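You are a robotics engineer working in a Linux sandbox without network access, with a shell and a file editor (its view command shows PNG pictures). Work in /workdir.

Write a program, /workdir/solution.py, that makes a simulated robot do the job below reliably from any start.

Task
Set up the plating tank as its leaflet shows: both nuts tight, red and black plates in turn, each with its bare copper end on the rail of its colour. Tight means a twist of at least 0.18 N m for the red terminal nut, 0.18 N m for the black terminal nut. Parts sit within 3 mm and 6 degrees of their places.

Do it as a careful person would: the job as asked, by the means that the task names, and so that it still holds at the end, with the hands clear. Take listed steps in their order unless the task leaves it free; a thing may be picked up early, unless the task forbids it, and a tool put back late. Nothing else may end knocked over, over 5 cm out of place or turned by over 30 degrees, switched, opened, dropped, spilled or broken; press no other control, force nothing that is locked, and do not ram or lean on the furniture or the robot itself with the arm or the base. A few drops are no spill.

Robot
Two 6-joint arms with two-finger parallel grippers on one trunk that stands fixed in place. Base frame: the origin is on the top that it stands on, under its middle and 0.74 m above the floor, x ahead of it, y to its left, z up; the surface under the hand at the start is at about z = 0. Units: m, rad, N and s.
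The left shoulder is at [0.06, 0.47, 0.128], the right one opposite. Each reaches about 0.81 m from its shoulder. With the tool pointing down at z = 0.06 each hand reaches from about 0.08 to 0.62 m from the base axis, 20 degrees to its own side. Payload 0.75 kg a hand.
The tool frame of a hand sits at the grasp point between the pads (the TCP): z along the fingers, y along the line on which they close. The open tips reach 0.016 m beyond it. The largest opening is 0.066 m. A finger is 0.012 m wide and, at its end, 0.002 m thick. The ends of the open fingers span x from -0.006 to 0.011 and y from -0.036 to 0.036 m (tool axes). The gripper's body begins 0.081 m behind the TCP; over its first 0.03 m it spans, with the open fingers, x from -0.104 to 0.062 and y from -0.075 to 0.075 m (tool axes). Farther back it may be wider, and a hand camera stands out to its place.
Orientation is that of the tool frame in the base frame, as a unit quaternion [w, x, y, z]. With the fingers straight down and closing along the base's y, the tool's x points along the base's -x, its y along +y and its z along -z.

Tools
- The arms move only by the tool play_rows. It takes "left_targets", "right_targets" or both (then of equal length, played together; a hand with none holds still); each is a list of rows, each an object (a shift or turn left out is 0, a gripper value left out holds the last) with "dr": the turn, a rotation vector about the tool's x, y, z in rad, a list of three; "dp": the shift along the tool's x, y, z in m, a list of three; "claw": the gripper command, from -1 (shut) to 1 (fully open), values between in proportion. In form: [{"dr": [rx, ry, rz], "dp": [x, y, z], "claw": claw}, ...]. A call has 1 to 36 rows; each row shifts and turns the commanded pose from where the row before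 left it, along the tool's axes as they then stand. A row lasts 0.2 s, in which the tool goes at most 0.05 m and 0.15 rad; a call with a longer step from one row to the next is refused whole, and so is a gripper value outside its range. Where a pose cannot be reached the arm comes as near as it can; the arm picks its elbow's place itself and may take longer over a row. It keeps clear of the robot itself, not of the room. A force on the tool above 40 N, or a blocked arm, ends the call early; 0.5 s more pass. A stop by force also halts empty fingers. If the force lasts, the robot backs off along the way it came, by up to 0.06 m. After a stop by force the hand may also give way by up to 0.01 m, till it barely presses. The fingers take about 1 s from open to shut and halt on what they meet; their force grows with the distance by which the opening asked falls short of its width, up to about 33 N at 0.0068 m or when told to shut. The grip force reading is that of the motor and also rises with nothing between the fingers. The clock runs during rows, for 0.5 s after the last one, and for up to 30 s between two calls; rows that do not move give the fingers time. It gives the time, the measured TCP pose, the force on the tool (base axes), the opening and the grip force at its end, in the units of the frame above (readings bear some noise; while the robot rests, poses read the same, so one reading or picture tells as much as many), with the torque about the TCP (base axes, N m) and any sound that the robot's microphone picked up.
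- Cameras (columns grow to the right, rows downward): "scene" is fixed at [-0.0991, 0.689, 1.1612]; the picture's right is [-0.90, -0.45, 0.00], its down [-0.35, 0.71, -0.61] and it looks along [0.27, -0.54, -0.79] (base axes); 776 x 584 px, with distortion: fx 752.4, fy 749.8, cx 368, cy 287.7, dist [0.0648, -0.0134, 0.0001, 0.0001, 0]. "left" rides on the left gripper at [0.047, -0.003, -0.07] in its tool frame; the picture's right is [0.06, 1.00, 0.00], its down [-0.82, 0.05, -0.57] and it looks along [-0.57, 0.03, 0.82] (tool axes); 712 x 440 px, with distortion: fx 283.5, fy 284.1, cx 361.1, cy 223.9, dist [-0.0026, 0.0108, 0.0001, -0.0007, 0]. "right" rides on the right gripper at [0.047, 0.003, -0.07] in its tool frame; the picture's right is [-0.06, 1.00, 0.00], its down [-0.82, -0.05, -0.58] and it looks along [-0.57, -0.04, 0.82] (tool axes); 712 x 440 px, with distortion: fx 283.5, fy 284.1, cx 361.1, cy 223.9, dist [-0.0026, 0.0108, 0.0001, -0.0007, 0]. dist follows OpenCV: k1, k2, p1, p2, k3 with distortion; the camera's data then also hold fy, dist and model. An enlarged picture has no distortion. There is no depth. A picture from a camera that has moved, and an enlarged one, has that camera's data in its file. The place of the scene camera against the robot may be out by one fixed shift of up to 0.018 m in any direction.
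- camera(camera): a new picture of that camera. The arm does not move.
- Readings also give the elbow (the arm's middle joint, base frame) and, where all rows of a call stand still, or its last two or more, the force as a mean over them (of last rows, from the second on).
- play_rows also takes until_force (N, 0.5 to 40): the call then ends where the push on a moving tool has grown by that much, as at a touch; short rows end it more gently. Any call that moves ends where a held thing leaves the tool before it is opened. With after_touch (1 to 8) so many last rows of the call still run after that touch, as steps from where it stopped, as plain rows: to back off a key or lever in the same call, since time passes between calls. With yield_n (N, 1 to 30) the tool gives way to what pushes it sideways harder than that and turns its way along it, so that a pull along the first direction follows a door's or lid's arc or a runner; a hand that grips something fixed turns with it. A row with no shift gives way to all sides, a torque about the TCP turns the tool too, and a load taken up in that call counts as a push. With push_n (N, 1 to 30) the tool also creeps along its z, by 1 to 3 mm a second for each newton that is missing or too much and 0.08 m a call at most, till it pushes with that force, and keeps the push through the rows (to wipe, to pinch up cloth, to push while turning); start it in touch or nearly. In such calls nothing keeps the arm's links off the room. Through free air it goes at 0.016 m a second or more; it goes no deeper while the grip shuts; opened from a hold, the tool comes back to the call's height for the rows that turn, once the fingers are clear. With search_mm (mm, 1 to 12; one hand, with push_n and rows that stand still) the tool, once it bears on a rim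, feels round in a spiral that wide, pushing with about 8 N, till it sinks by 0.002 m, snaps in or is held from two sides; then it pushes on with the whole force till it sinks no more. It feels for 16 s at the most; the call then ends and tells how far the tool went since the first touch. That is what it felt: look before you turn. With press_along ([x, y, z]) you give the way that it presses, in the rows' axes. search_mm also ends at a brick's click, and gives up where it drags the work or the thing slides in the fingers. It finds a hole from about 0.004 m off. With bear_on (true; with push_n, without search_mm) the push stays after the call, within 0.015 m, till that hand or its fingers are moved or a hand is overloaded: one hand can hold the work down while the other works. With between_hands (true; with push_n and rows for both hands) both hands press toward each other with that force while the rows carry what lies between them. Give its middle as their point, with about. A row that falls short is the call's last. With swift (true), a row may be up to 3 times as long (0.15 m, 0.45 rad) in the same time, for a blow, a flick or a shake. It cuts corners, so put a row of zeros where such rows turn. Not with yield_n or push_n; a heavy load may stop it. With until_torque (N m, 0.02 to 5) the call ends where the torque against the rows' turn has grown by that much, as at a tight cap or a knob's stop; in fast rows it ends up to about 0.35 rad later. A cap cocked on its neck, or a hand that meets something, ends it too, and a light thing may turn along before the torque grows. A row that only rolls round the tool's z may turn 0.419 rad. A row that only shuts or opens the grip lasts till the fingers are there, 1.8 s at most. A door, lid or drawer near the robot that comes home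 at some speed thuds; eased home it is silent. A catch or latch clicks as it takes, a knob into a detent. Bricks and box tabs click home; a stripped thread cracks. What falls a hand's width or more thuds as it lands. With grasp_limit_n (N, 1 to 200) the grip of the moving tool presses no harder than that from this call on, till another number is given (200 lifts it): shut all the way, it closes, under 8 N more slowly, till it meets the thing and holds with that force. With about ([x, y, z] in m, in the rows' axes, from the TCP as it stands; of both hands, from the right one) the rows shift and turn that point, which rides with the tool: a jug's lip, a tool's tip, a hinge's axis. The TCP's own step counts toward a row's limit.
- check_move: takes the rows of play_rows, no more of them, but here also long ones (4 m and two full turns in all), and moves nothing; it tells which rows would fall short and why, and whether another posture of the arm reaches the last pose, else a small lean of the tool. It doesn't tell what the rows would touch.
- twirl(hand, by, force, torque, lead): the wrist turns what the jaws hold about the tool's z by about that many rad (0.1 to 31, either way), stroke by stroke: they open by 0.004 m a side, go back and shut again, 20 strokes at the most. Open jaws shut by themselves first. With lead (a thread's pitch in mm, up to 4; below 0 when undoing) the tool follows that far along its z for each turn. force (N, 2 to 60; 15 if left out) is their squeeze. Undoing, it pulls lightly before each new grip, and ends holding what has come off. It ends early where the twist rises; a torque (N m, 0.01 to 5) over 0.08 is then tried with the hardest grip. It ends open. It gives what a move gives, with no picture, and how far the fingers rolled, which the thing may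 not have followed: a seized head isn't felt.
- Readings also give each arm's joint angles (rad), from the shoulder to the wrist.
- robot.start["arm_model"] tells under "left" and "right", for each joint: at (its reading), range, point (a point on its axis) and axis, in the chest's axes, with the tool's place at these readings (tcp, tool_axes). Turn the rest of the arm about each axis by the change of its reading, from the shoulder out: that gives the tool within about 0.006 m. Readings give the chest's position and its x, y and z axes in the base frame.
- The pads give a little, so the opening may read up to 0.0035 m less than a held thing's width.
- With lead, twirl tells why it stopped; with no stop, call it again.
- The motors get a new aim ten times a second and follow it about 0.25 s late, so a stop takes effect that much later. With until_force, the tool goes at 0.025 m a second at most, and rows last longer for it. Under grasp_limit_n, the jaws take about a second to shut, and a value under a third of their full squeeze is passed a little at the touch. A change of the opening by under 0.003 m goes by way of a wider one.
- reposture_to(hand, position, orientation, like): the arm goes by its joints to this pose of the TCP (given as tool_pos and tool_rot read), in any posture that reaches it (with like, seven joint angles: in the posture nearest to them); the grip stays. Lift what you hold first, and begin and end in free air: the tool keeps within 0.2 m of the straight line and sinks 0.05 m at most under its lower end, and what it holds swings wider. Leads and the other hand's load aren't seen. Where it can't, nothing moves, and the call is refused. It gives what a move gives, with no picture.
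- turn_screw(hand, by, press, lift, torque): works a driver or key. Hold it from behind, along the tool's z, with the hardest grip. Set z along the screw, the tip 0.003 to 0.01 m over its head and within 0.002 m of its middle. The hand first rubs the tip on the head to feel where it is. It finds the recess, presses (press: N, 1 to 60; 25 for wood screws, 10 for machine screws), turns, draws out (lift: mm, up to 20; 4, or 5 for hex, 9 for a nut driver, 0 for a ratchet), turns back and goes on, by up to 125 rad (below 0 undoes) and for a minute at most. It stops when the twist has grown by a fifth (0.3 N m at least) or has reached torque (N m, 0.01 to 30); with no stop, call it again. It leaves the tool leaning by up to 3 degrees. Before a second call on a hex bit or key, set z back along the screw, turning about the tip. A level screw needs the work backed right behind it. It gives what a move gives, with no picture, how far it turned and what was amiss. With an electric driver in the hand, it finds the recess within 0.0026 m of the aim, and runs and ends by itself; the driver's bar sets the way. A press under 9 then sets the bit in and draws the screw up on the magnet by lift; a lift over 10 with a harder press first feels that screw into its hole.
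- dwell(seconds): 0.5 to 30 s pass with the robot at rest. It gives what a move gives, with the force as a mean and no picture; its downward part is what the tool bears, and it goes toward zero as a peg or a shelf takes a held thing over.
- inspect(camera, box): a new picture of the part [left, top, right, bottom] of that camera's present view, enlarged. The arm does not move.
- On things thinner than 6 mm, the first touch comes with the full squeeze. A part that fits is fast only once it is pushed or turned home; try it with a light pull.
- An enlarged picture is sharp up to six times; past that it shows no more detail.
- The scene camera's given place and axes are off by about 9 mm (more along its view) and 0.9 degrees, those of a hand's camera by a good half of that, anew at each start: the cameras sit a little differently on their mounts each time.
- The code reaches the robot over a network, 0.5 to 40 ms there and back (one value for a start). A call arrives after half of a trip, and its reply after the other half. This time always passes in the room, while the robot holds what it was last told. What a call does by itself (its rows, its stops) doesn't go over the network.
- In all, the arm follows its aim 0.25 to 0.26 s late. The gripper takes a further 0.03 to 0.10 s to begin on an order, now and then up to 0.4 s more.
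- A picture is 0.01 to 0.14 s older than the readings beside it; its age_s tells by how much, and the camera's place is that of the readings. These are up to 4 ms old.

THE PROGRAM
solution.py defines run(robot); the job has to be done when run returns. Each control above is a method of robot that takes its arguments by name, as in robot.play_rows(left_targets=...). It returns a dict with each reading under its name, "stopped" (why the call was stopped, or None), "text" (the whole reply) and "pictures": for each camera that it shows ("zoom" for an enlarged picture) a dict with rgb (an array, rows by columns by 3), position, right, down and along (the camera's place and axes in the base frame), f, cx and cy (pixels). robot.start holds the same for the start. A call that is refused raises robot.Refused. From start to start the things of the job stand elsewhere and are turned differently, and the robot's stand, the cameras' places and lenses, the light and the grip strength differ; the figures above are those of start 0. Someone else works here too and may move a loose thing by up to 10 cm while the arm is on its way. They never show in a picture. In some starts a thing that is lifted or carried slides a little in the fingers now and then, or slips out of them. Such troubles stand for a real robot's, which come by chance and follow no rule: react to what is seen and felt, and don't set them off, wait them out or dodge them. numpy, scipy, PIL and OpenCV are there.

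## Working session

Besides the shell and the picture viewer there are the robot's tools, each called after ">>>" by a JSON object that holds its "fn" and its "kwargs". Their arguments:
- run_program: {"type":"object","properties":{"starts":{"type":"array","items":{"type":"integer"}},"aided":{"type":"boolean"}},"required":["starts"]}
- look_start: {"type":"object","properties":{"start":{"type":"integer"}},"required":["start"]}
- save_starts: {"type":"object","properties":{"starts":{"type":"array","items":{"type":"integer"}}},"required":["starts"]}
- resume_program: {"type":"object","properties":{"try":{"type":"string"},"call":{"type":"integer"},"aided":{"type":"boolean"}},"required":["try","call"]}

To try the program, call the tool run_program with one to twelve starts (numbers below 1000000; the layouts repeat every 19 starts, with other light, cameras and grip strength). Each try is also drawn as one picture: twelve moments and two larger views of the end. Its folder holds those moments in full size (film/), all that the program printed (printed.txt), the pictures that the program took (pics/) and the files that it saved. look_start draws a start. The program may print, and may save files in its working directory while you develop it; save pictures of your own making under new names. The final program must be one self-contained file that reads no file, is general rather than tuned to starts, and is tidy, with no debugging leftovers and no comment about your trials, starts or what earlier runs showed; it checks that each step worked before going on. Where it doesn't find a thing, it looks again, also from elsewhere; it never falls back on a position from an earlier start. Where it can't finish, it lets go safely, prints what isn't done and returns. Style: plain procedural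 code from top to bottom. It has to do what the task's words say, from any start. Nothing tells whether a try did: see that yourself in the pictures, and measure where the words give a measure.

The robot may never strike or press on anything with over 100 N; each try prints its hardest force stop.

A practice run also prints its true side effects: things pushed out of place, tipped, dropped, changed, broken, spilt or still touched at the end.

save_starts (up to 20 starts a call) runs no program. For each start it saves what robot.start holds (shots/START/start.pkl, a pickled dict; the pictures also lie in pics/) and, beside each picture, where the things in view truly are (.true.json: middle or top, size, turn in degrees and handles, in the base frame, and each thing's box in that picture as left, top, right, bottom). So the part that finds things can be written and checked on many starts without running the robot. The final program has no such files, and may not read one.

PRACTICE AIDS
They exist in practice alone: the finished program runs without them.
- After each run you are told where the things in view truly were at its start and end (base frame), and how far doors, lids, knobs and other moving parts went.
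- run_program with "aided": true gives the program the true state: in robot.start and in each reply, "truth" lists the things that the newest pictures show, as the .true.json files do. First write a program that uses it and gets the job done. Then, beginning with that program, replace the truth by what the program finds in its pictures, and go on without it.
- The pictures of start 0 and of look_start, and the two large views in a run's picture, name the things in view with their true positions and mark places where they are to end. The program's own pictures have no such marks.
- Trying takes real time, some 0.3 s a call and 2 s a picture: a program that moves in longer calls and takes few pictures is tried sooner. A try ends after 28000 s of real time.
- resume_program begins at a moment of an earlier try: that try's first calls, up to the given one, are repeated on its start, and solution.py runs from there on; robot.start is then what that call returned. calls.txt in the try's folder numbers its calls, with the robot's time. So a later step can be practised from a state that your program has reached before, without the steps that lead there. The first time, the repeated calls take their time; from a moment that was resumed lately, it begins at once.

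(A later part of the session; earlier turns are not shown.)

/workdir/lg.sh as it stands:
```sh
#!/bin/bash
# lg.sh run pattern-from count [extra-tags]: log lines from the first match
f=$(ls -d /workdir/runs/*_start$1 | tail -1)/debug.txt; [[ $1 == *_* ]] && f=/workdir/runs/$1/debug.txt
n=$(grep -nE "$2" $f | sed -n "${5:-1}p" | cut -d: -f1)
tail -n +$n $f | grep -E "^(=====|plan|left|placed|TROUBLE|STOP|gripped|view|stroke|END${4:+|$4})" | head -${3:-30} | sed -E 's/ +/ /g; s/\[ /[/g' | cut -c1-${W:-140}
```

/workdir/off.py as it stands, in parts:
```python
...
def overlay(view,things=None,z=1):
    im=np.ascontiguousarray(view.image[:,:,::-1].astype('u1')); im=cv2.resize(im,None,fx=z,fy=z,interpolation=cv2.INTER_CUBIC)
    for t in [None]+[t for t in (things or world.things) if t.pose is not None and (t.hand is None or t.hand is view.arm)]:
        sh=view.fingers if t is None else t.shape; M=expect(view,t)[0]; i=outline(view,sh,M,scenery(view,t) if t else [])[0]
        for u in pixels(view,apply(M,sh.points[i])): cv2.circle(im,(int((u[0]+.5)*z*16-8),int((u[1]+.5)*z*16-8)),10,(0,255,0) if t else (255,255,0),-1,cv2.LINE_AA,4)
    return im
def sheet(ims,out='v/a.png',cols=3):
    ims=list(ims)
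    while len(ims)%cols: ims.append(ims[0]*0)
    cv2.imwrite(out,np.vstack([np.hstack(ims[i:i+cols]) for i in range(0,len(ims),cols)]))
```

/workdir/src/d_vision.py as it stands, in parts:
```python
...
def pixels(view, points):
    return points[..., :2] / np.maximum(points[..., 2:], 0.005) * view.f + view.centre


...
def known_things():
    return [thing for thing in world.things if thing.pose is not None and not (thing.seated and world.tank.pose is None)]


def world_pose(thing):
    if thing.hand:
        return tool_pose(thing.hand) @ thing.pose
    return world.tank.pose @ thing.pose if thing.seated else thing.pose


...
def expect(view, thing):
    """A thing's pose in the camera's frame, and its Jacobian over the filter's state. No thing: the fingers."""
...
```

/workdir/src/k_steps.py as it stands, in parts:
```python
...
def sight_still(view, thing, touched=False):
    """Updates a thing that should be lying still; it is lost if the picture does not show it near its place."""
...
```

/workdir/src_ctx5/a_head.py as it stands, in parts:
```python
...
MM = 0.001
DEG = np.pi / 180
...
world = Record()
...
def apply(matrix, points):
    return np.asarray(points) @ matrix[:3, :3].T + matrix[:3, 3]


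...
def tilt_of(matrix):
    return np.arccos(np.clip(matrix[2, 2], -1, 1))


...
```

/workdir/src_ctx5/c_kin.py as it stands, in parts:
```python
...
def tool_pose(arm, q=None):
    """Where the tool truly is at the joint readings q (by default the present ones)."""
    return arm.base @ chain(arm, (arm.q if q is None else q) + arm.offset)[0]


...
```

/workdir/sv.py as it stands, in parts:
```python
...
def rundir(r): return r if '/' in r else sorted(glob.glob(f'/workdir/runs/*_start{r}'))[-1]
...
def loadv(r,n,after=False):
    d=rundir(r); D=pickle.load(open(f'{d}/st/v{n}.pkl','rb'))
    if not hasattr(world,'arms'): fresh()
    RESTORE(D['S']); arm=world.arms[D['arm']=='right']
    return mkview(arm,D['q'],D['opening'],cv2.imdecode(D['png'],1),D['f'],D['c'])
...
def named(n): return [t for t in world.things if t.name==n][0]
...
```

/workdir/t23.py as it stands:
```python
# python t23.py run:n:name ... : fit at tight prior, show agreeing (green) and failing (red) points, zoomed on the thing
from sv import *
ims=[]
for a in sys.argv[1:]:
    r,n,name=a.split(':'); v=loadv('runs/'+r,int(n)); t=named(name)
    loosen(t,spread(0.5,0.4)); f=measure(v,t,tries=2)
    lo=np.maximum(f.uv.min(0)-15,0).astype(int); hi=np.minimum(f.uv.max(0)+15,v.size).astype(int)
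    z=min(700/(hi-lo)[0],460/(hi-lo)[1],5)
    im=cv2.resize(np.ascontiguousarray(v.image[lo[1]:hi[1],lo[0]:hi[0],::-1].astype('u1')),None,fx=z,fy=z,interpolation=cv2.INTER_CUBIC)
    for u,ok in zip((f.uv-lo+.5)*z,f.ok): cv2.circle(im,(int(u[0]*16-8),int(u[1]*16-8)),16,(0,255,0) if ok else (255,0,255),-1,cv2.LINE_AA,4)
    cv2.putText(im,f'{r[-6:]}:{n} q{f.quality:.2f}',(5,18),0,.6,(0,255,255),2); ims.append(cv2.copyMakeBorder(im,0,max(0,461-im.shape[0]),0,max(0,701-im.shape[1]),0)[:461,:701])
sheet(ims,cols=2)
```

View /workdir/v/a.png

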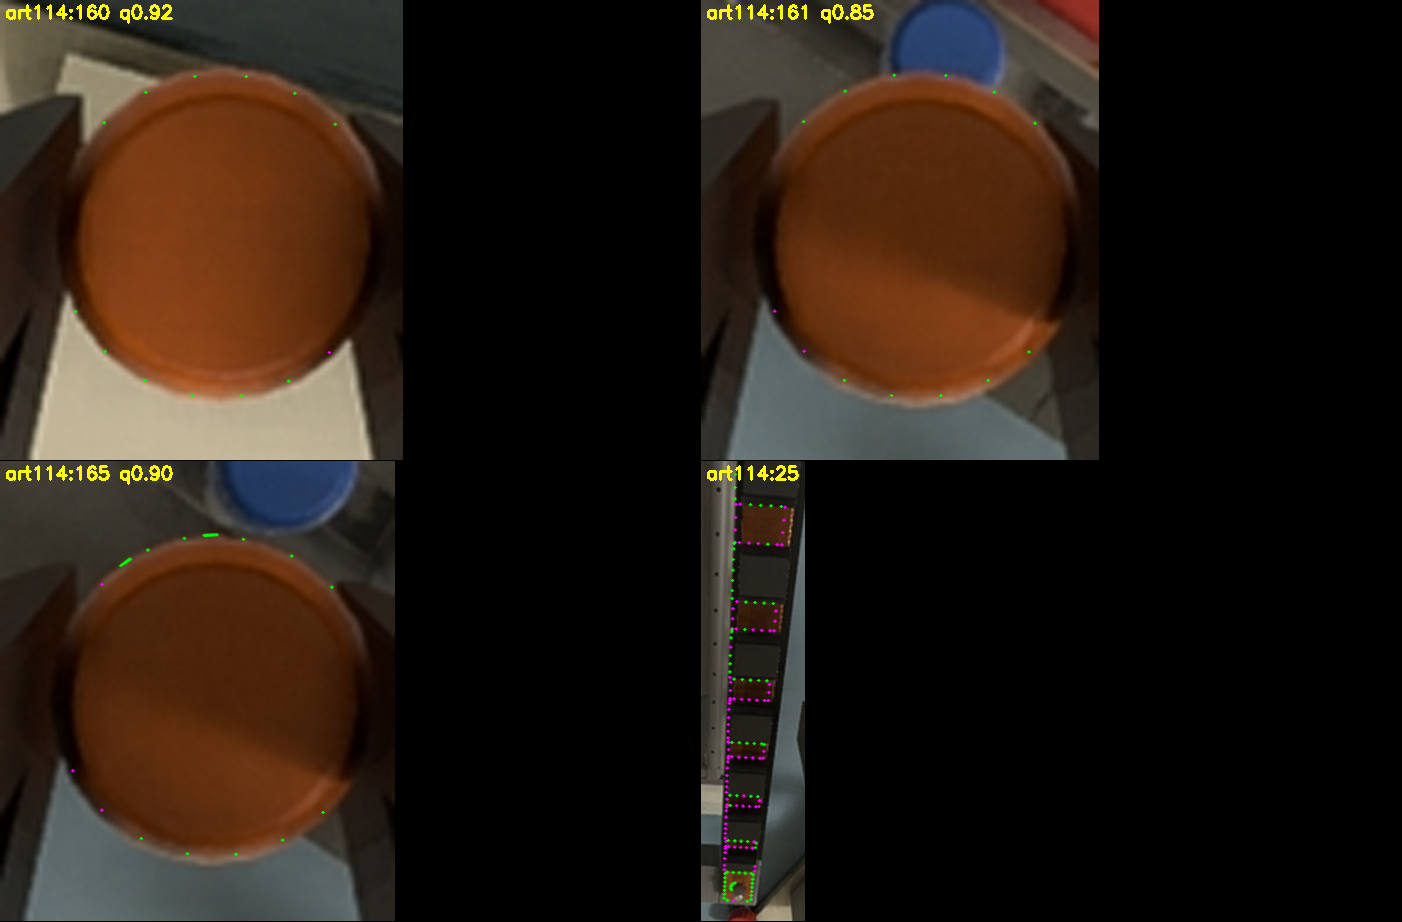

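```bash
cd /workdir; grep -E '^(placed|left) sparger' runs/022_*/debug.txt | sed -E 's/ +/ /g; s/runs.022_start//; s/.debug.txt//' | cut -c1-110; echo; for s in 114 115 116 117 118 119 120 121 122 123 124 125; do echo $s $(grep -c '^stroke red' runs/022_start$s/debug.txt) $(grep '^stroke red' runs/022_start$s/debug.txt | tail -1 | sed -E 's/ +/ /g' | cut -d' ' -f4-) '|' $(grep -c '^stroke black' runs/022_start$s/debug.txt) $(grep '^stroke black' runs/022_start$s/debug.txt | tail -1| sed -E 's/ +/ /g'| cut -d' ' -f4-); done; ./lg.sh 120 '===== probe' 12
```

```text
114:left sparger 0.03 [-0.4 3.6 1.9 12.7 2.9 -0.7]
114:placed sparger 2.26 0.14 [-0.5 2.1 0.4 -2.1 1. -0.9]
115:left sparger 0.29 [ 1.7 2.7 1.1 16.5 -7.4 -0.8]
115:left sparger -0.23 [ 0.2 -2. 0.3 -8.9 -2.8 0.7]
115:placed sparger 0.91 0.24 [-0.2 -0.8 0.1 -0.7 1.8 3.8]
116:left sparger -0.24 [ 0.7 -0.9 0.4 -4.2 -5.4 -0.4]
116:placed sparger 0.24 0.2 [ 0.1 0.1 0.1 1.7 2.9 -0.9]
117:left sparger -0.03 [ 0.7 -0.2 0.3 -3.2 -2. 0.7]
117:placed sparger 0.57 0.27 [ 0.6 -0.2 -0.2 -4.7 -1. -0.6]
118:left sparger -0.12 [ 0.1 -1.2 0.2 -8.8 -1.4 1.2]
118:placed sparger 1.0 0.3 [ 0. -1.1 0. -4.4 1.8 2.1]
119:left sparger -0.14 [-1.9 2.7 -0.2 10.6 6. 2.9]
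119:placed sparger 2.29 0.67 [-1.2 2.3 -0.3 10.7 3.6 3.1]
120:left sparger -0.31 [ 0.2 2.6 -0.2 11.2 -1.3 -3.2]
120:placed sparger 2.42 0.42 [ 0.2 2.5 -0.3 6.8 2.2 -1.5]
121:left sparger -0.18 [ 1.1 0.6 0.6 5.6 -6. 0.4]
121:placed sparger 1.03 0.4 [0.9 0.6 0.2 6.5 2. 1.9]
122:left sparger 0.68 [ 0.9 -1.5 1. -9.5 -3.5 -2.1]
122:placed sparger 0.69 0.3 [ 0.4 -0.1 0.4 4.8 2. 1. ]
123:left sparger -0.75 [-2.5 -1.5 -1.4 -5.2 10. -3.5]
123:placed sparger 2.29 0.39 [-1.5 -1.2 -1.2 0.3 -2.8 -6.1]
124:left sparger -0.35 [-0.2 1.7 -0.3 5.9 1.1 0.3]
124:placed sparger 1.36 0.18 [-0. 1.4 -0.3 2.6 1.4 1.3]
125:left sparger 0.28 [ 1.6 0.5 1. 2.3 -8.5 -0.2]
125:placed sparger 1.07 0.16 [0.8 0.7 0.1 2.3 1.5 0.1]

114 8 38.9 -5.14 [103.9 50.1 5.9] [285. 360.] | 12 38.9 -5.41 [104. -49.9 5.6] [230. 340.]
115 8 39.18 -5.64 [104.1 49.9 5.4] [300. 235.] | 8 38.9 -5.83 [104.3 -49.6 5.2] [260. 350.]
116 0 | 0
117 10 6.47 -5.02 [104.1 49.8 6. ] [280. 75. 25. 300.] | 8 39.11 -4.42 [104.4 -49.6 6.6] [330. 255.]
118 9 38.76 -5.76 [104. 49.9 5.2] [275. 320.] | 8 38.9 -4.98 [103.9 -50. 6. ] [350. 240.]
119 45 40.54 -5.01 [104. 49.8 6. ] [160. 300. 55. 115. 300.] | 8 39.74 -5.22 [104. -49.9 5.8] [320. 320.]
120 33 42.19 -5.8 [104.2 49.9 5.2] [190. 255. 350.] | 11 35.35 -5.43 [104. -49.9 5.6] [295. 255.]
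121 8 38.62 -3.66 [103.8 49. 7.3] [285. 330.] | 8 38.9 -5.44 [103.9 -50.1 5.6] [430. 300.]
122 9 1.0 -5.25 [104. 49.9 5.7] [295. 240.] | 0
123 8 38.76 -5.71 [104. 50.1 5.3] [310. 330.] | 8 38.62 -5.67 [103.9 -50. 5.3] [310. 285.]
124 9 39.04 -3.52 [102.7 49.6 7.5] [230. 230.] | 10 1.5 -4.66 [103.9 -50. 6.3] [240. 200. 240.]
125 8 39.39 -4.77 [104. 50.1 6.2] [300. 300.] | 8 38.69 -5.21 [103.9 -49.9 5.8] [325. 330.]
===== probe call 1433 t 2110.8 cpu 182.81
plan probe left -8 120 0.55 direct
view 208 left call 1436 [294.9 208. 182.1]
view 209 left call 1439 [293.8 208.6 149.3]
view 210 left call 1441 [294.6 207.7 120.4]
gripped probe 14.8 15.8 [1. 0. 0.1 0.1 4.2 -2.6] 25.4
view 211 left call 1453 [293.4 208.6 237.2]
view 212 left call 1455 [150.5 -49.5 238.4]
view 213 left call 1459 [153.1 -46.7 190. ]
left probe -1.39 [0.4 0.2 -1.4 -1.9 -2.7 -1.1]
view 214 left call 1483 [152.7 -45.9 177.4]
placed probe 1.56 0.12 [-0.3 0. -1.5 -1.6 -2.6 2879.3]
```

```bash
cd /workdir; for s in 120 114 123; do grep -B26 -m1 '^left sparger' runs/022_start$s/debug.txt | grep -E '^(lower|left|follow)' | tail -11 | sed -E 's/ +/ /g' | cut -c1-150;  grep -m1 '^plan sparger' runs/022_start$s/debug.txt; done; export OMP_NUM_THREADS=1; python sv.py runs/022_start120 17 18 z1.3
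```

```text
follow left [ 0.2 0.6 -0.3 -0.1 2.2 6.3] [ 0. 1. 0. -1. -1. 1.] [ -0.8 1.7 -10.5 3. 7.1 0.5]
lower 7.91 [-0.4 0.4 -0.8]
follow left [-0.1 -0.8 -8.8 -1.7 5.7 4.8] [ 0. 0. 1. 1. -1. -1.] [ -0.9 1.4 -10.3 3. 6. -2.6]
lower 3.95 [ 0.5 -0.6 3.9]
follow left [-0.3 -1.4 -7. 3.8 -3.3 -2.7] [ 0. 1. 1. 1. -1. -1.] [-0.8 1.8 -5.9 3.8 3.2 -5. ]
lower 0.0 [ 0.9 -2. 3.8]
follow left [-0.4 -0.7 -5.3 5.7 -4.1 -4.7] [ 0. 0. 1. -1. 1. 1.] [-0.7 2.5 -2.4 2. 4.8 -3.6]
lower 0 [ 0.7 -1.9 3.7]
follow left [ 0.3 -2.3 -5.3 5.8 -2.1 -4.7] [ 0. 1. 1. -1. 1. 1.] [-0.5 2.8 0.2 -0.9 6.9 -1.3]
lower 0 [ 0.3 -1.7 3.7]
left sparger -0.31 [ 0.2 2.6 -0.2 11.2 -1.3 -3.2]
plan sparger left 24 90 0.99 direct
follow left [ 0. -2.7 3.8 -0.7 -2.9 0. ] [ 0. 1. 1. 0. -1. 0.] [ 0.9 -6.2 -6.3 0.5 1.5 -0.3]
lower 7.91 [-0.6 -0. 0.3]
follow left [-0.4 -3.8 -2. 1.9 3.5 0. ] [ 0. 1. 1. 0. -1. 0.] [ 0.9 -4.9 -8.2 0.8 3. -0.3]
lower 3.95 [-0.7 -0.1 2.7]
follow left [ 0.5 -1.4 -11.6 0.3 9.4 0. ] [ 0. 1. 1. -1. -1. 0.] [ 1. -2.9 -7.2 -0.1 1.2 -0.3]
lower 0.0 [-0.1 -0.9 4.4]
follow left [ 0.5 -0.9 -7.7 -0.1 -0.3 0. ] [-1. 0. 1. 0. -1. 0.] [ 0.8 -2.3 -1.4 -0.3 -3.3 -0.3]
lower 0 [ 0.6 -1.6 4. ]
follow left [ 0. -3.6 -5.2 -0. -2.9 0. ] [0. 1. 1. 0. 0. 0.] [ 0.5 -1.8 -0.9 -0.2 -3.2 -0.3]
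lower 0 [ 0.6 -1.6 4. ]
left sparger 0.03 [-0.4 3.6 1.9 12.7 2.9 -0.7]
plan sparger left -16 270 0.63 direct
follow left [ 0.7 -1. 2. -2.2 -2.9 0.8] [ 0. 1. 1. -1. -1. 1.] [-1.2 -2.1 -0.9 -1.5 0.9 -2.2]
lower 7.91 [ 0.2 -0.1 0.2]
follow left [-0.4 -3.1 8.4 -5.1 -6.4 4. ] [ 0. 1. 1. 0. -1. 1.] [-1.6 -1.7 -0.9 -0.4 0.9 -2.6]
lower 3.95 [ 0.5 0.8 -0.5]
follow left [-0.2 -4.9 -1.1 -0.2 3.4 -1.9] [ 0. 1. 0. 1. -1. 1.] [-1.4 -0.1 -0.9 2.1 0.9 -4.6]
lower 0.0 [0.3 0.4 3.4]
follow left [ 0.9 -3.7 -1.1 -3.9 -7.1 -1.9] [ 0. 1. 1. 0. -1. 1.] [-1.3 2.3 -0.3 2.3 -0.8 -3.6]
lower 0 [ 0.8 -1.4 3.3]
follow left [-0. -3.9 0.4 -4. -7.6 0.1] [0. 1. 0. 1. 1. 1.] [-1.8 4.2 0.2 4.2 0.9 -2.7]
lower 0 [ 0.8 -1.4 3.3]
left sparger -0.75 [-2.5 -1.5 -1.4 -5.2 10. -3.5]
plan sparger left 32 240 3.29 direct
```

View /workdir/v/a.png

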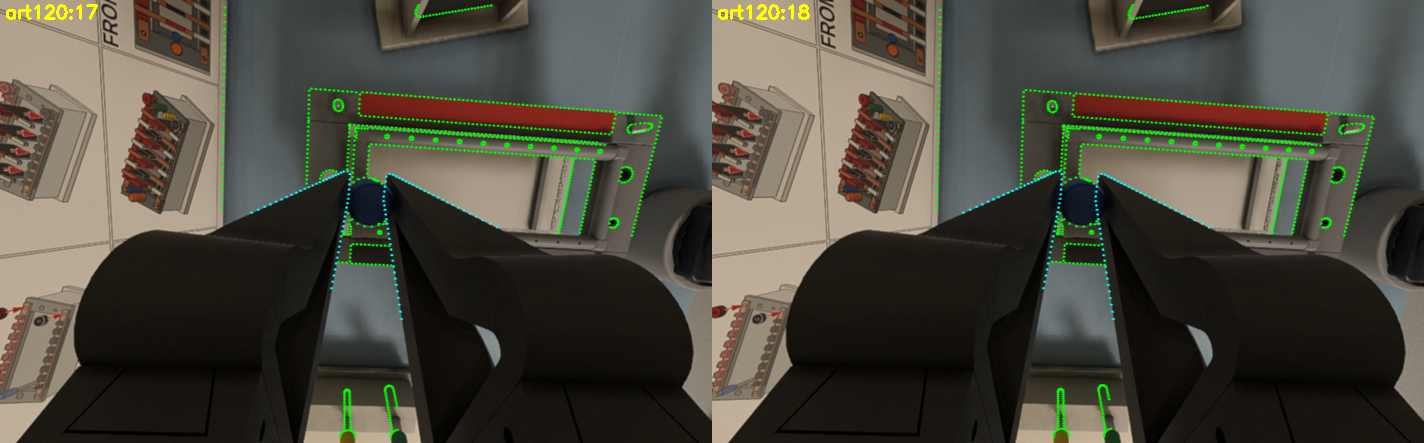

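```bash
cd /workdir; export OMP_NUM_THREADS=1; for s in 120 125 116; do echo "--- $s"; grep -B3 'did not get where' runs/022_start$s/debug.txt | grep -vE '^(track|cand|sight)' | sed -E 's/ +/ /g' | cut -c1-170; done; echo; ./lg.sh 116 '===== black nut' 60 'slid|line_up' | grep -v '^view' | head -50
```

```text
--- 120
slid [ 0.4 0. -0.2 -10. -8.8 6.1]
follow left [ 11.5 -85.9 171.4 7.9 -74.4 79.3] [ 1. 1. -1. -1. 1. 1.] [ -2.3 22.7 -48.1 4.3 23.7 16.2]
TROUBLE the left arm did not get where it was sent
--- 125
slid [ 1.3 0.3 -2.8 0.5 3.1 0. ]
follow left [ -5.7 59.6 -108.6 0.1 47.5 -12.2] [ 1. 1. -1. -1. -1. -1.] [ -3.1 -8. 20.7 3.7 -11.3 -2.5]
TROUBLE the left arm did not get where it was sent
--
slid [ 0. 0.1 -0.2 -1.5 -1.4 -0.9]
follow right [ 2.2 59.5 -121.5 5.6 62.3 15. ] [ 1. 1. -1. -1. 1. 1.] [ -6.5 -20.3 19.4 1.3 -8.2 14.3]
TROUBLE the right arm did not get where it was sent
--- 116
TROUBLE a pose is out of the right arm's reach
follow right [ 0.4 27.8 -62.7 5.3 21. 16.8] [ 0. 1. -1. 1. 1. 1.] [ -2.3 -39.1 81.7 -1.5 -41. -21.2]
follow right [ -2.1 -55.2 112.5 6.3 -55.6 -42. ] [ 1. -1. 1. -1. -1. 1.] [ -2.5 -55.8 119.3 -4.6 -53.6 -31.3]
TROUBLE the right arm did not get where it was sent

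===== black nut call 252 t 451.5 cpu 44.03
plan black nut left 16 315 15.25 [165. 15. 0.]
gripped black nut 24.2 25.6 [-0.8 0.7 0.8 -5.4 -8. 0.8] 32.5
slid [1.4 0. -1.4 0.1 14.9 0. ]
slid [1.5 0. -1.5 0.3 15.8 0. ]
slid [1.5 0. -1.4 0.4 12.8 0. ]
slid [1.4 0. -1.2 0.6 11.4 0.1]
line_up black nut 10.0 0.77
left black nut -0.36 [1.3 -4. -0.1 -17.9 -10.4 -5. ]
===== black nut call 292 t 519.2 cpu 49.15
plan black nut right -15 180 14.37 direct
gripped black nut 24.4 25.6 [0.4 0.3 -0.1 1. -0. -2.6] 33.1
slid [-0.9 0.1 -0.5 0.8 -6.9 -0.2]
slid [-0.7 0.1 -0.8 0.9 -8.5 -0.2]
slid [-0.6 0.1 -0.9 1.1 -10. -0.3]
slid [-0.6 0.1 -1. 1.8 -10. -0.5]
line_up black nut 8.0 0.81
left black nut 4.06 [-0.5 0. 4.2 -18.2 -0.1 -2.4]
slid [-0.2 0.1 -1. 1.4 -10.1 -0.3]
line_up black nut 8.0 1.17
slid [-0. 0.1 -1. 1. -10.6 -0.3]
line_up black nut 8.0 0.79
left black nut 4.45 [-0.7 0. 4.7 -19.1 0.1 -2.5]
slid [0.4 0. -1. 0.9 -11.3 -0.2]
line_up black nut 8.0 3.08
slid [0.7 0. -0.8 0.7 -9.9 -0.1]
line_up black nut 8.0 1.26
slid [0.8 0. -0.8 0.4 -8.3 -0. ]
line_up black nut 8.0 0.84
left black nut 5.22 [-1.4 0.2 5.4 -15.5 -2.5 -4.6]
slid [1.4 0.1 -0.1 -0.9 50.5 1.8]
line_up black nut 8.0 1.72
slid [1.5 0.1 -0.2 -3.4 55.8 2.9]
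line_up black nut 8.0 2.43
slid [2.1 0.1 -0.4 -3.1 180.3 6.4]
TROUBLE the black nut has slid in the fingers
===== black nut call 379 t 621.9 cpu 56.72
```

```bash
cd /workdir; export OMP_NUM_THREADS=1; for s in 120 125; do echo "--- $s"; grep -B40 -m1 'did not get where' runs/022_start$s/debug.txt | grep -E '^(plan|view|follow|settle)' | tail -14 | sed -E 's/ +/ /g' | cut -c1-170; done; cat > /tmp/q.py <<'EOF'
import sys; sys.path.insert(0,'/workdir')
from sv import *
for a in sys.argv[1:]:
    r,n=a.split(':'); D=pickle.load(open(f'{rundir(r)}/st/v{n}.pkl','rb')); A=D['S']['arms'][D['arm']=='right']; print(a,D['arm'],D['q'].round(2),'aim',A['aim'].round(2),'off',A['offset'].round(3))
EOF
n1=$(grep -B40 -m1 'did not get where' runs/022_start120/debug.txt | grep ^view | tail -1 | cut -d' ' -f2); n2=$(grep -B40 -m1 'did not get where' runs/022_start125/debug.txt | grep ^view | tail -1 | cut -d' ' -f2); n3=$(grep -B40 'right arm did not get where' runs/022_start125/debug.txt | grep ^view | tail -1 | cut -d' ' -f2); python /tmp/q.py 120:$n1 125:$n2 125:$n3
```

```text
--- 120
settle 0 0.47
view 203 left call 1382 [400. 212.2 121.8]
settle 0 0.69
follow left [ 2.2 -2.6 2.2 -0.4 -0.9 4.9] [ 1. 1. 1. 0. -1. -1.] [ 0.9 17.2 -40.1 4.9 24.5 10.9]
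follow left [ 2.7 3.3 -2.9 0.3 2.5 -4.4] [-1. 1. 1. 0. -1. -1.] [ -0.2 18.5 -41.2 5.1 24.9 8.5]
follow left [-0.5 1.2 -1. 4. 1.5 -4.7] [-1. 1. 1. 1. -1. -1.] [ -1.6 16.8 -39.8 4.9 23.7 10.7]
follow left [-0.1 -0.8 3.2 3.4 -4.2 -1. ] [ 0. 1. 1. -1. -1. -1.] [ -1.4 16.2 -39.3 2.9 22.9 13.1]
follow left [-0.3 0.1 -1.2 -0.2 -2.1 -0.2] [ 0. 1. 1. 0. -1. -1.] [ -1.3 16.6 -40.9 1.2 25. 13.6]
follow left [ 2.4 1. 1.1 0.3 -1.4 3.6] [ 1. 1. 1. 0. -1. -1.] [ -1.2 16.5 -40.3 1.3 26.1 13.7]
follow left [ 2.1 -1.5 1.4 -1.5 -1.7 -1.6] [-1. 1. 1. 1. -1. -1.] [ -2.3 16. -40.9 1.1 26.8 11.9]
follow left [-2. -3.8 0.7 1.7 9.9 -6.4] [ 0. -1. -1. -1. 1. 1.] [ -3.4 16.8 -41.6 1.9 27.7 12.6]
follow left [ 0.1 -6. 10.2 -5.7 -3.2 0.5] [ 0. -1. -1. -1. 1. 1.] [ -2.2 19.1 -42. 0.8 21.8 16.5]
view 204 left call 1394 [395.3 213.9 236.1]
follow left [ 11.5 -85.9 171.4 7.9 -74.4 79.3] [ 1. 1. -1. -1. 1. 1.] [ -2.3 22.7 -48.1 4.3 23.7 16.2]
--- 125
settle 1 1.34
view 67 left call 397 [567.8 293.3 42.3]
follow left [-0.8 2.6 -1.9 -1.2 2.3 -4.9] [ 1. -1. 1. -1. -1. -1.] [-0.6 -6.1 16.6 1.7 -9.7 -8.8]
settle 1 0.84
follow left [ 2.2 -3.3 7.7 -1.2 -5.6 -0.6] [ 1. 0. 1. 1. -1. 1.] [ -0.1 -7.6 17.8 2.4 -11. -5.8]
follow left [ 1.8 4.1 -10. 0.3 4.8 1.7] [-1. 1. -1. 1. -1. -1.] [-1.2 -6. 13.9 3. -8.2 -5.5]
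follow left [ 1.6 0.6 6.4 -0.1 0.5 -2.1] [-1. 0. 1. 0. -1. -1.] [ -2.1 -8.1 18.9 2.8 -10.6 -6.4]
follow left [ 1.3 -2.9 8.4 -0. -13.5 0. ] [-1. 1. 0. 0. -1. 0.] [ -2.9 -8.4 15.7 2.9 -10.9 -5.3]
follow left [-1.5 -1.7 -4.2 2.4 6.4 -0.6] [-1. 1. -1. 0. 1. -1.] [-3.5 -6.9 11.5 2.9 -4.1 -5.3]
follow left [-1.7 0.7 8.5 -0.1 -7.1 0. ] [ 1. 1. 1. 0. -1. 0.] [-2.8 -6. 13.6 1.7 -7.3 -5.1]
follow left [ 1.2 -0.8 -9.1 -0.4 9.7 -0. ] [ 0. -1. -1. -1. 1. 1.] [-1.9 -6.4 9.8 1.7 -3.8 -5.1]
follow left [ 0.7 3.5 -9.1 -2.8 2.8 -4.2] [ 0. 1. -1. 1. 1. 1.] [-2.7 -5.9 15.3 2. -9.6 -5. ]
view 68 left call 409 [566.5 293.9 169.6]
follow left [ -5.7 59.6 -108.6 0.1 47.5 -12.2] [ 1. 1. -1. -1. -1. -1.] [ -3.1 -8. 20.7 3.7 -11.3 -2.5]
120:204 left [ 0.39  0.18  1.41  0.54  1.6  -1.71] aim [ 0.39  0.18  1.34  0.54  1.63 -1.69] off [ 0.014  0.004 -0.01   0.002 -0.027  0.113]
125:68 left [0.27 0.79 0.56 0.19 1.82 1.48] aim [0.27 0.78 0.57 0.2  1.81 1.48] off [-0.025 -0.003 -0.008  0.07   0.029  0.007]
125:109 right [ 0.85 -0.16  1.73  0.12  1.36  2.62] aim [ 0.85 -0.2   1.73  0.12  1.35  2.63] off [-0.002 -0.003 -0.002  0.029 -0.01  -0.042]
```

```bash
cd /workdir; export OMP_NUM_THREADS=1; grep -B14 -m1 'left black nut 4.06' runs/022_start116/debug.txt | sed -E 's/ +/ /g' | cut -c1-150; n=$(grep -B14 -m1 'left black nut 4.06' runs/022_start116/debug.txt | grep ^view | tail -1 | cut -d' ' -f2); python /tmp/q.py 116:$n;  python sv.py runs/022_start116 $n $((n+5))
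```

```text
settle 1 0.49
view 66 right call 321 [447.5 -62.3 140.6]
sight black nut 0 0.9 0.06 0.08 0.04 [-0. -0. 0.1 -0.7 -0.2 -0. ] [ 1. 0. 1. 10. 24. 12.]
slid [ -0.6 0.1 -1. 1.8 -10. -0.5]
sight tank 0 0.77 1.08 1.12 7.93 [-0.1 -1. -1.1 2.2 2.1 2.3] [1. 1. 1. 3. 3. 4.]
line_up black nut 8.0 0.81
follow right [ 0.4 -7.3 12.9 2.3 -7.5 -0.5] [ 0. -1. 1. -1. -1. -1.] [ -1.1 -13.7 26.9 1.3 -14.1 0.2]
lower 9.0 [-1. 0.4 0.4]
follow right [ -1. 2.2 -12. -0.2 10.5 3.1] [-1. 1. 1. -1. -1. -1.] [ -1.3 -10.1 20.4 0.2 -10.3 0.4]
lower 6.0 [ 0.3 -0.7 2.3]
follow right [ -1. -10.8 2.6 -0.7 -0.2 2.6] [ 1. -1. 1. 0. -1. -1.] [ -0.8 -11.2 26.4 0.3 -15.5 -1.1]
lower 3.0 [ 0.2 -0.7 5.3]
follow right [ -1.5 -16. 3.1 0.5 -0.4 -2.1] [ 1. 1. 1. 0. -1. -1.] [ -0.3 -5.8 25.1 0.6 -15.4 -2.4]
lower 0.0 [ 0.2 -0.8 8.1]
left black nut 4.06 [ -0.5 0. 4.2 -18.2 -0.1 -2.4]
116:66 right [ 0.73  0.86  0.54  0.24  1.73 -1.68] aim [ 0.73  0.81  0.56  0.24  1.71 -1.68] off [-0.005 -0.012 -0.004  0.022  0.019  0.103]
```

View /workdir/v/a.png

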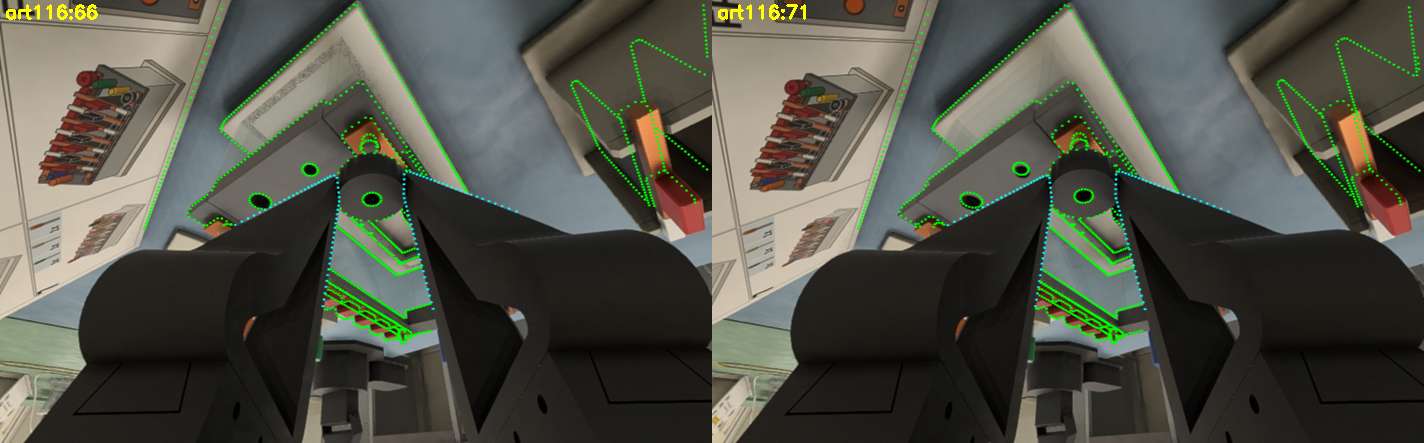

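```bash
cd /workdir; export OMP_NUM_THREADS=1; cat > /tmp/p.py <<'EOF'
import sys; sys.path.insert(0,'/workdir')
from sv import *
r,name=sys.argv[1:3]
for n in sys.argv[3:]:
    v=loadv(r,int(n)); t=named(name)
    if t.pose is None: print(n,'none'); continue
    print(n,v.arm.name,'hand' if t.hand else 'seat' if t.seated else 'free',(world_pose(t)[:3,3]*1000).round(1),'tilt %.1f'%(tilt_of(world_pose(t))/DEG),'tool',(tool_pose(v.arm)[:3,3]*1000).round(1),'sd',(np.sqrt(np.diag(expect(v,t)[2]))*1000).round(1))
EOF
python /tmp/p.py 116 'black nut' 58 59 60 61 62 63 64 66; python t23.py "022_start116:62:black nut" "022_start116:63:black nut" "022_start116:66:black nut" "022_start116:72:black nut"
```

```text
58 left hand [165.3  14.3   9.9] tilt 0.1 tool [162.1  19.8  29.4] sd [ 0.4  0.4  0.5 22.4 23.3 11.4]
59 left free [165.  15.   0.] tilt 0.0 tool [161.9  17.7  69.1] sd [ 3.6  3.6  3.4 70.4 70.3 70.4]
60 right free [165.2  12.5  -0.9] tilt 0.8 tool [162.4  13.1 169.4] sd [ 1.9  1.8  2.  38.1 39.1 68.6]
61 right free [165.6  12.   -0.9] tilt 1.2 tool [166.2  11.   69.4] sd [ 0.9  0.8  1.5 31.8 34.2 67.6]
62 right free [165.5  12.1  -0.7] tilt 1.0 tool [163.9  12.4  40.4] sd [ 0.7  0.5  0.9 25.9 26.2 66.4]
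63 right hand [164.8  14.2 151. ] tilt 0.7 tool [163.6  13.9 178.2] sd [ 1.6  0.6  1.6 10.8 35.1 10.9]
64 right hand [449.7 -62.2 133.4] tilt 0.8 tool [450.3 -63.  159.9] sd [ 1.1  0.4  0.9 10.6 24.4 11.1]
66 right hand [446.9 -61.5 114.5] tilt 0.6 tool [447.5 -62.3 140.6] sd [ 0.8  0.3  0.6 10.1 21.4 11.5]
```

View /workdir/v/a.png

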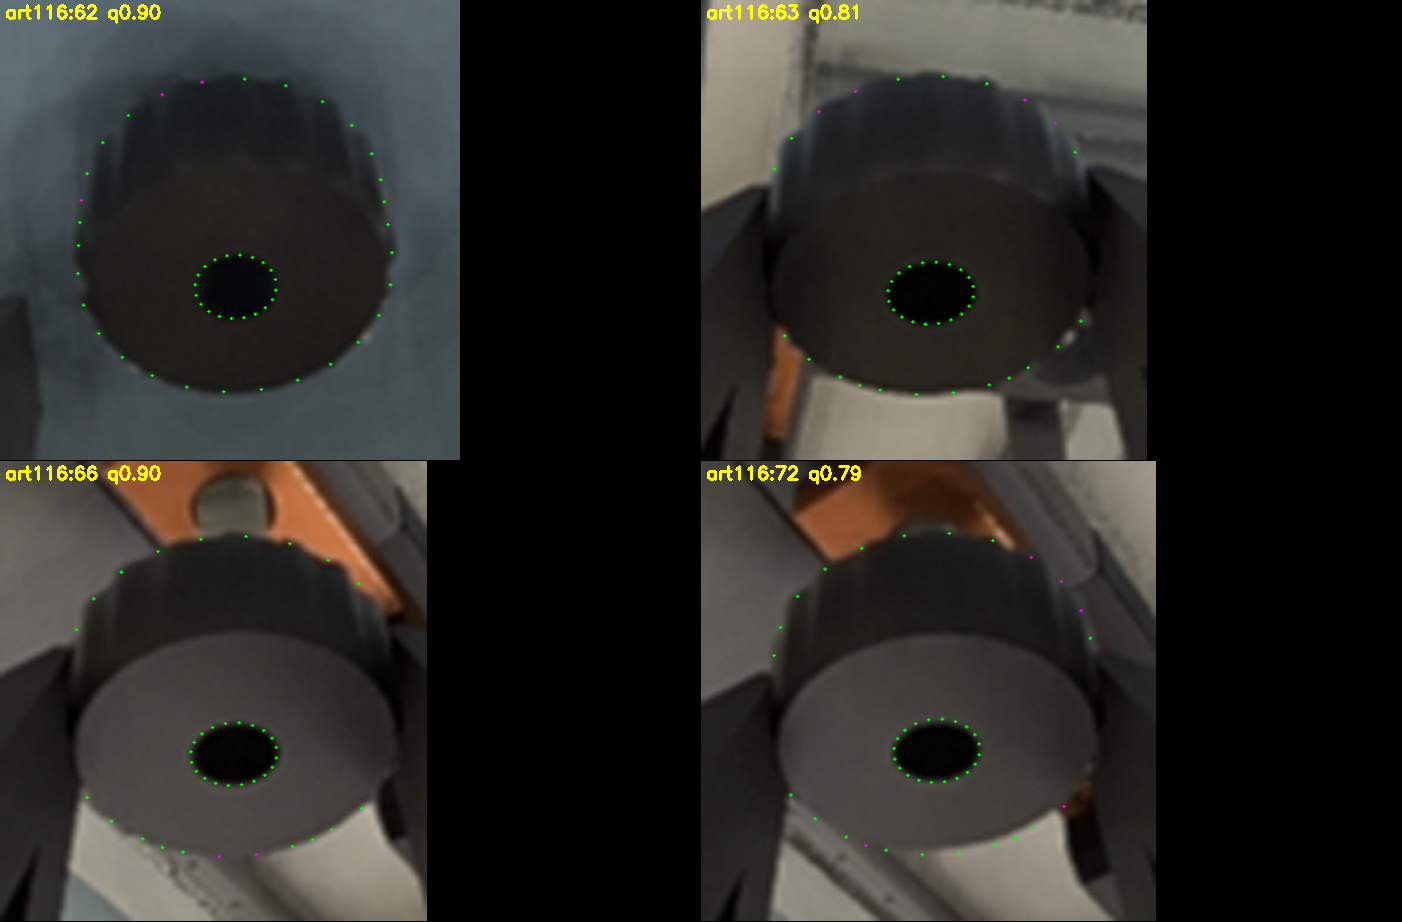

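```bash
cd /workdir; export OMP_NUM_THREADS=1; cat > t27.py <<'EOF'
# python t27.py x,y,z(mm, tank frame) half_px run:n ... : zoom on a point of the tank, raw and with overlay
from sv import *
P=np.array(eval(sys.argv[1]))*MM; h=int(sys.argv[2]); ims=[]
for a in sys.argv[3:]:
    r,n=a.split(':'); v=loadv(r,int(n))
    try: sight_still(v,world.tank)
    except Trouble: continue
    u=pixels(v,apply(expect(v,world.tank)[0],P)); z=350//(2*h)
    if (u<0).any() or (u>v.size).any(): continue
    o=overlay(v,known_things(),z=z); c=((u+.5)*z).astype(int); o=cv2.copyMakeBorder(o,h*z,h*z,h*z,h*z,0)[c[1]:c[1]+2*h*z,c[0]:c[0]+2*h*z].copy()
    cv2.putText(o,a,(5,18),0,.6,(0,255,255),2); ims.append(o)
sheet(ims,cols=4)
EOF
python t27.py 104,-50,8 25 116:19 116:20 116:21 116:22 116:23 116:24 116:25 116:64 116:65 114:20 114:21 114:22 114:23 114:24 117:20 117:21 117:22 117:23
```

```text
(no output)
```

View /workdir/v/a.png

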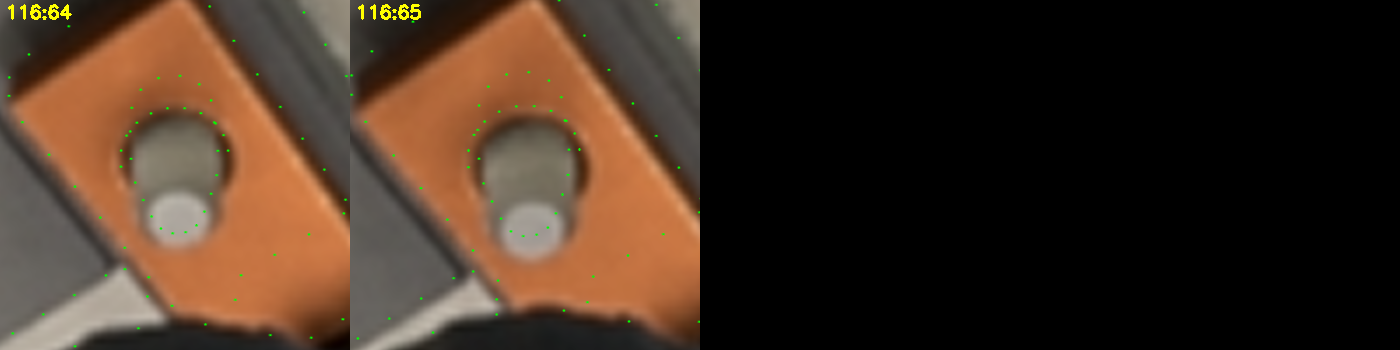

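```bash
cd /workdir; export OMP_NUM_THREADS=1; for s in 114 115 116 117 118 119 120 121 122 123 124 125; do echo $s $(grep -E '^(plan|left) (red|black) nut' runs/022_start$s/debug.txt | sed -E 's/ +/ /g; s/\[ /[/' | awk '/^plan/{d=($8=="direct"); if(d) printf "| %s %s%s: ",$2,substr($4,1,1),$5} /^left/{if(d) printf "%s %s,%s] ",$4,$5,$6}'); done;  ./lg.sh 117 '===== red nut' 22 'sight red nut'
```

```text
114 | black r0: 0.39 [-0.4,0.1] | red r0: 0.09 [0.1,0.1]
115 | red l0: 0.7 [0.1,-0.5] | black l0: -0.56 [0.8,-0.1]
116 | red l15: | black r-15: 4.06 [-0.5,0.] 4.45 [-0.7,0.] 5.22 [-1.4,0.2] | black r-15: 6.54 [-0.7,-0.1] 6.06 [1.1,0.8] 6.3 [-0.1,0.3] 6.32 [0.4,-2.] 6.36 [2.4,0.2] | black r-15: | black r-15: | black r-15: | black r-15:
117 | black r0: -0.24 [-0.2,-0.5] | red l0: -1.1 [0.6,0.] | red r0:
118 | red l0: -1.39 [0.1,-0.] | black l0: 0.43 [0.,0.1]
119 | black l0: -0.55 [-0.2,0.4] | red l0: 1.17 [0.1,0.]
120 | black l0: | red l15: -1.68 [0.6,-1.1] | black l0: -0.25 [-0.6,0.5] | black r0:
121 | black r0: -0.29 [0.2,-0.3] | red r0: -0.06 [0.3,-0.]
122 | red l0: -1.36 [0.3,0.] | red l0:
123 | black l0: -0.04 [0.2,-0.3] | red l0: -0.68 [0.,0.3]
124 | black l0: 0.47 [0.,0.2] | black r0: | red r0: 0.28 [0.2,-0.4]
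125 | black r0: 0.37 [0.1,-0.4] | red r0: 0.13 [-0.7,-0.1]
===== red nut call 368 t 626.5 cpu 99.82
plan red nut left 0 150 2.41 direct
view 57 left call 373 [335.9 112.2 166.6]
sight red nut 0 1.0 0.1 0.12 0.89 [0.1 1. -1.7 16.4 -10. -4.3] [2. 2. 3. 43. 38. 59.]
view 58 left call 375 [337.2 115.3 66.9]
sight red nut 0 0.86 0.08 0.11 0.54 [-0.3 -0.3 0.4 -2. -7.7 4. ] [1. 1. 2. 34. 33. 58.]
view 59 left call 377 [337. 114. 37.]
sight red nut 0 0.71 0.07 0.09 1.26 [0.3 0.1 0.6 -1.9 -4.2 4.8] [1. 1. 1. 28. 26. 57.]
sight red nut 1 0.77 0.08 0.1 0.19 [0.5 0.1 0.4 -0.8 -5. 3.3] [2. 2. 1. 33. 32. 90.]
sight red nut 2 0.86 0.08 0.11 0.1 [0.5 -0. 0.3 -8.6 -5.4 22.8] [5. 5. 2. 60. 59. 218.]
gripped red nut 24.2 25.6 [-0.2 0. 0.1 -0.4 -1.6 2.1] 33.1
view 60 left call 388 [337.6 116. 175.9]
sight red nut 0 0.8 0.05 0.07 0.51 [0. 0.2 1. -2.3 -4.3 -0. ] [1. 1. 2. 21. 32. 11.]
sight red nut 1 0.8 0.05 0.07 0.25 [-0. 0.2 1.1 -2.2 -5.4 -0. ] [2. 2. 3. 47. 70. 30.]
sight red nut 2 0.8 0.05 0.07 0.09 [-0.2 0.4 1.4 2.5 -5. -0.9] [5. 3. 5. 120. 188. 64.]
view 61 left call 391 [350.4 -1.6 167.2]
sight red nut 0 0.83 0.05 0.07 0.08 [0.1 0. -0.1 -0.2 -0.9 -0. ] [1. 0. 1. 16. 22. 11.]
view 62 left call 393 [350.3 -2.2 157.4]
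sight red nut 0 0.83 0.05 0.07 0.03 [0.1 0. -0. -0.1 -0.7 0. ] [1. 0. 1. 15. 20. 11.]
view 63 left call 396 [350.3 -2. 140.5]
sight red nut 0 0.6 0.04 0.06 0.01 [0. 0. 0. 0. -0.5 -0. ] [1. 0. 1. 14. 19. 12.]
sight red nut 1 0.65 0.04 0.06 0.01 [0.2 -0. -0.1 -2. -4.6 -0. ] [2. 1. 2. 45. 65. 30.]
```

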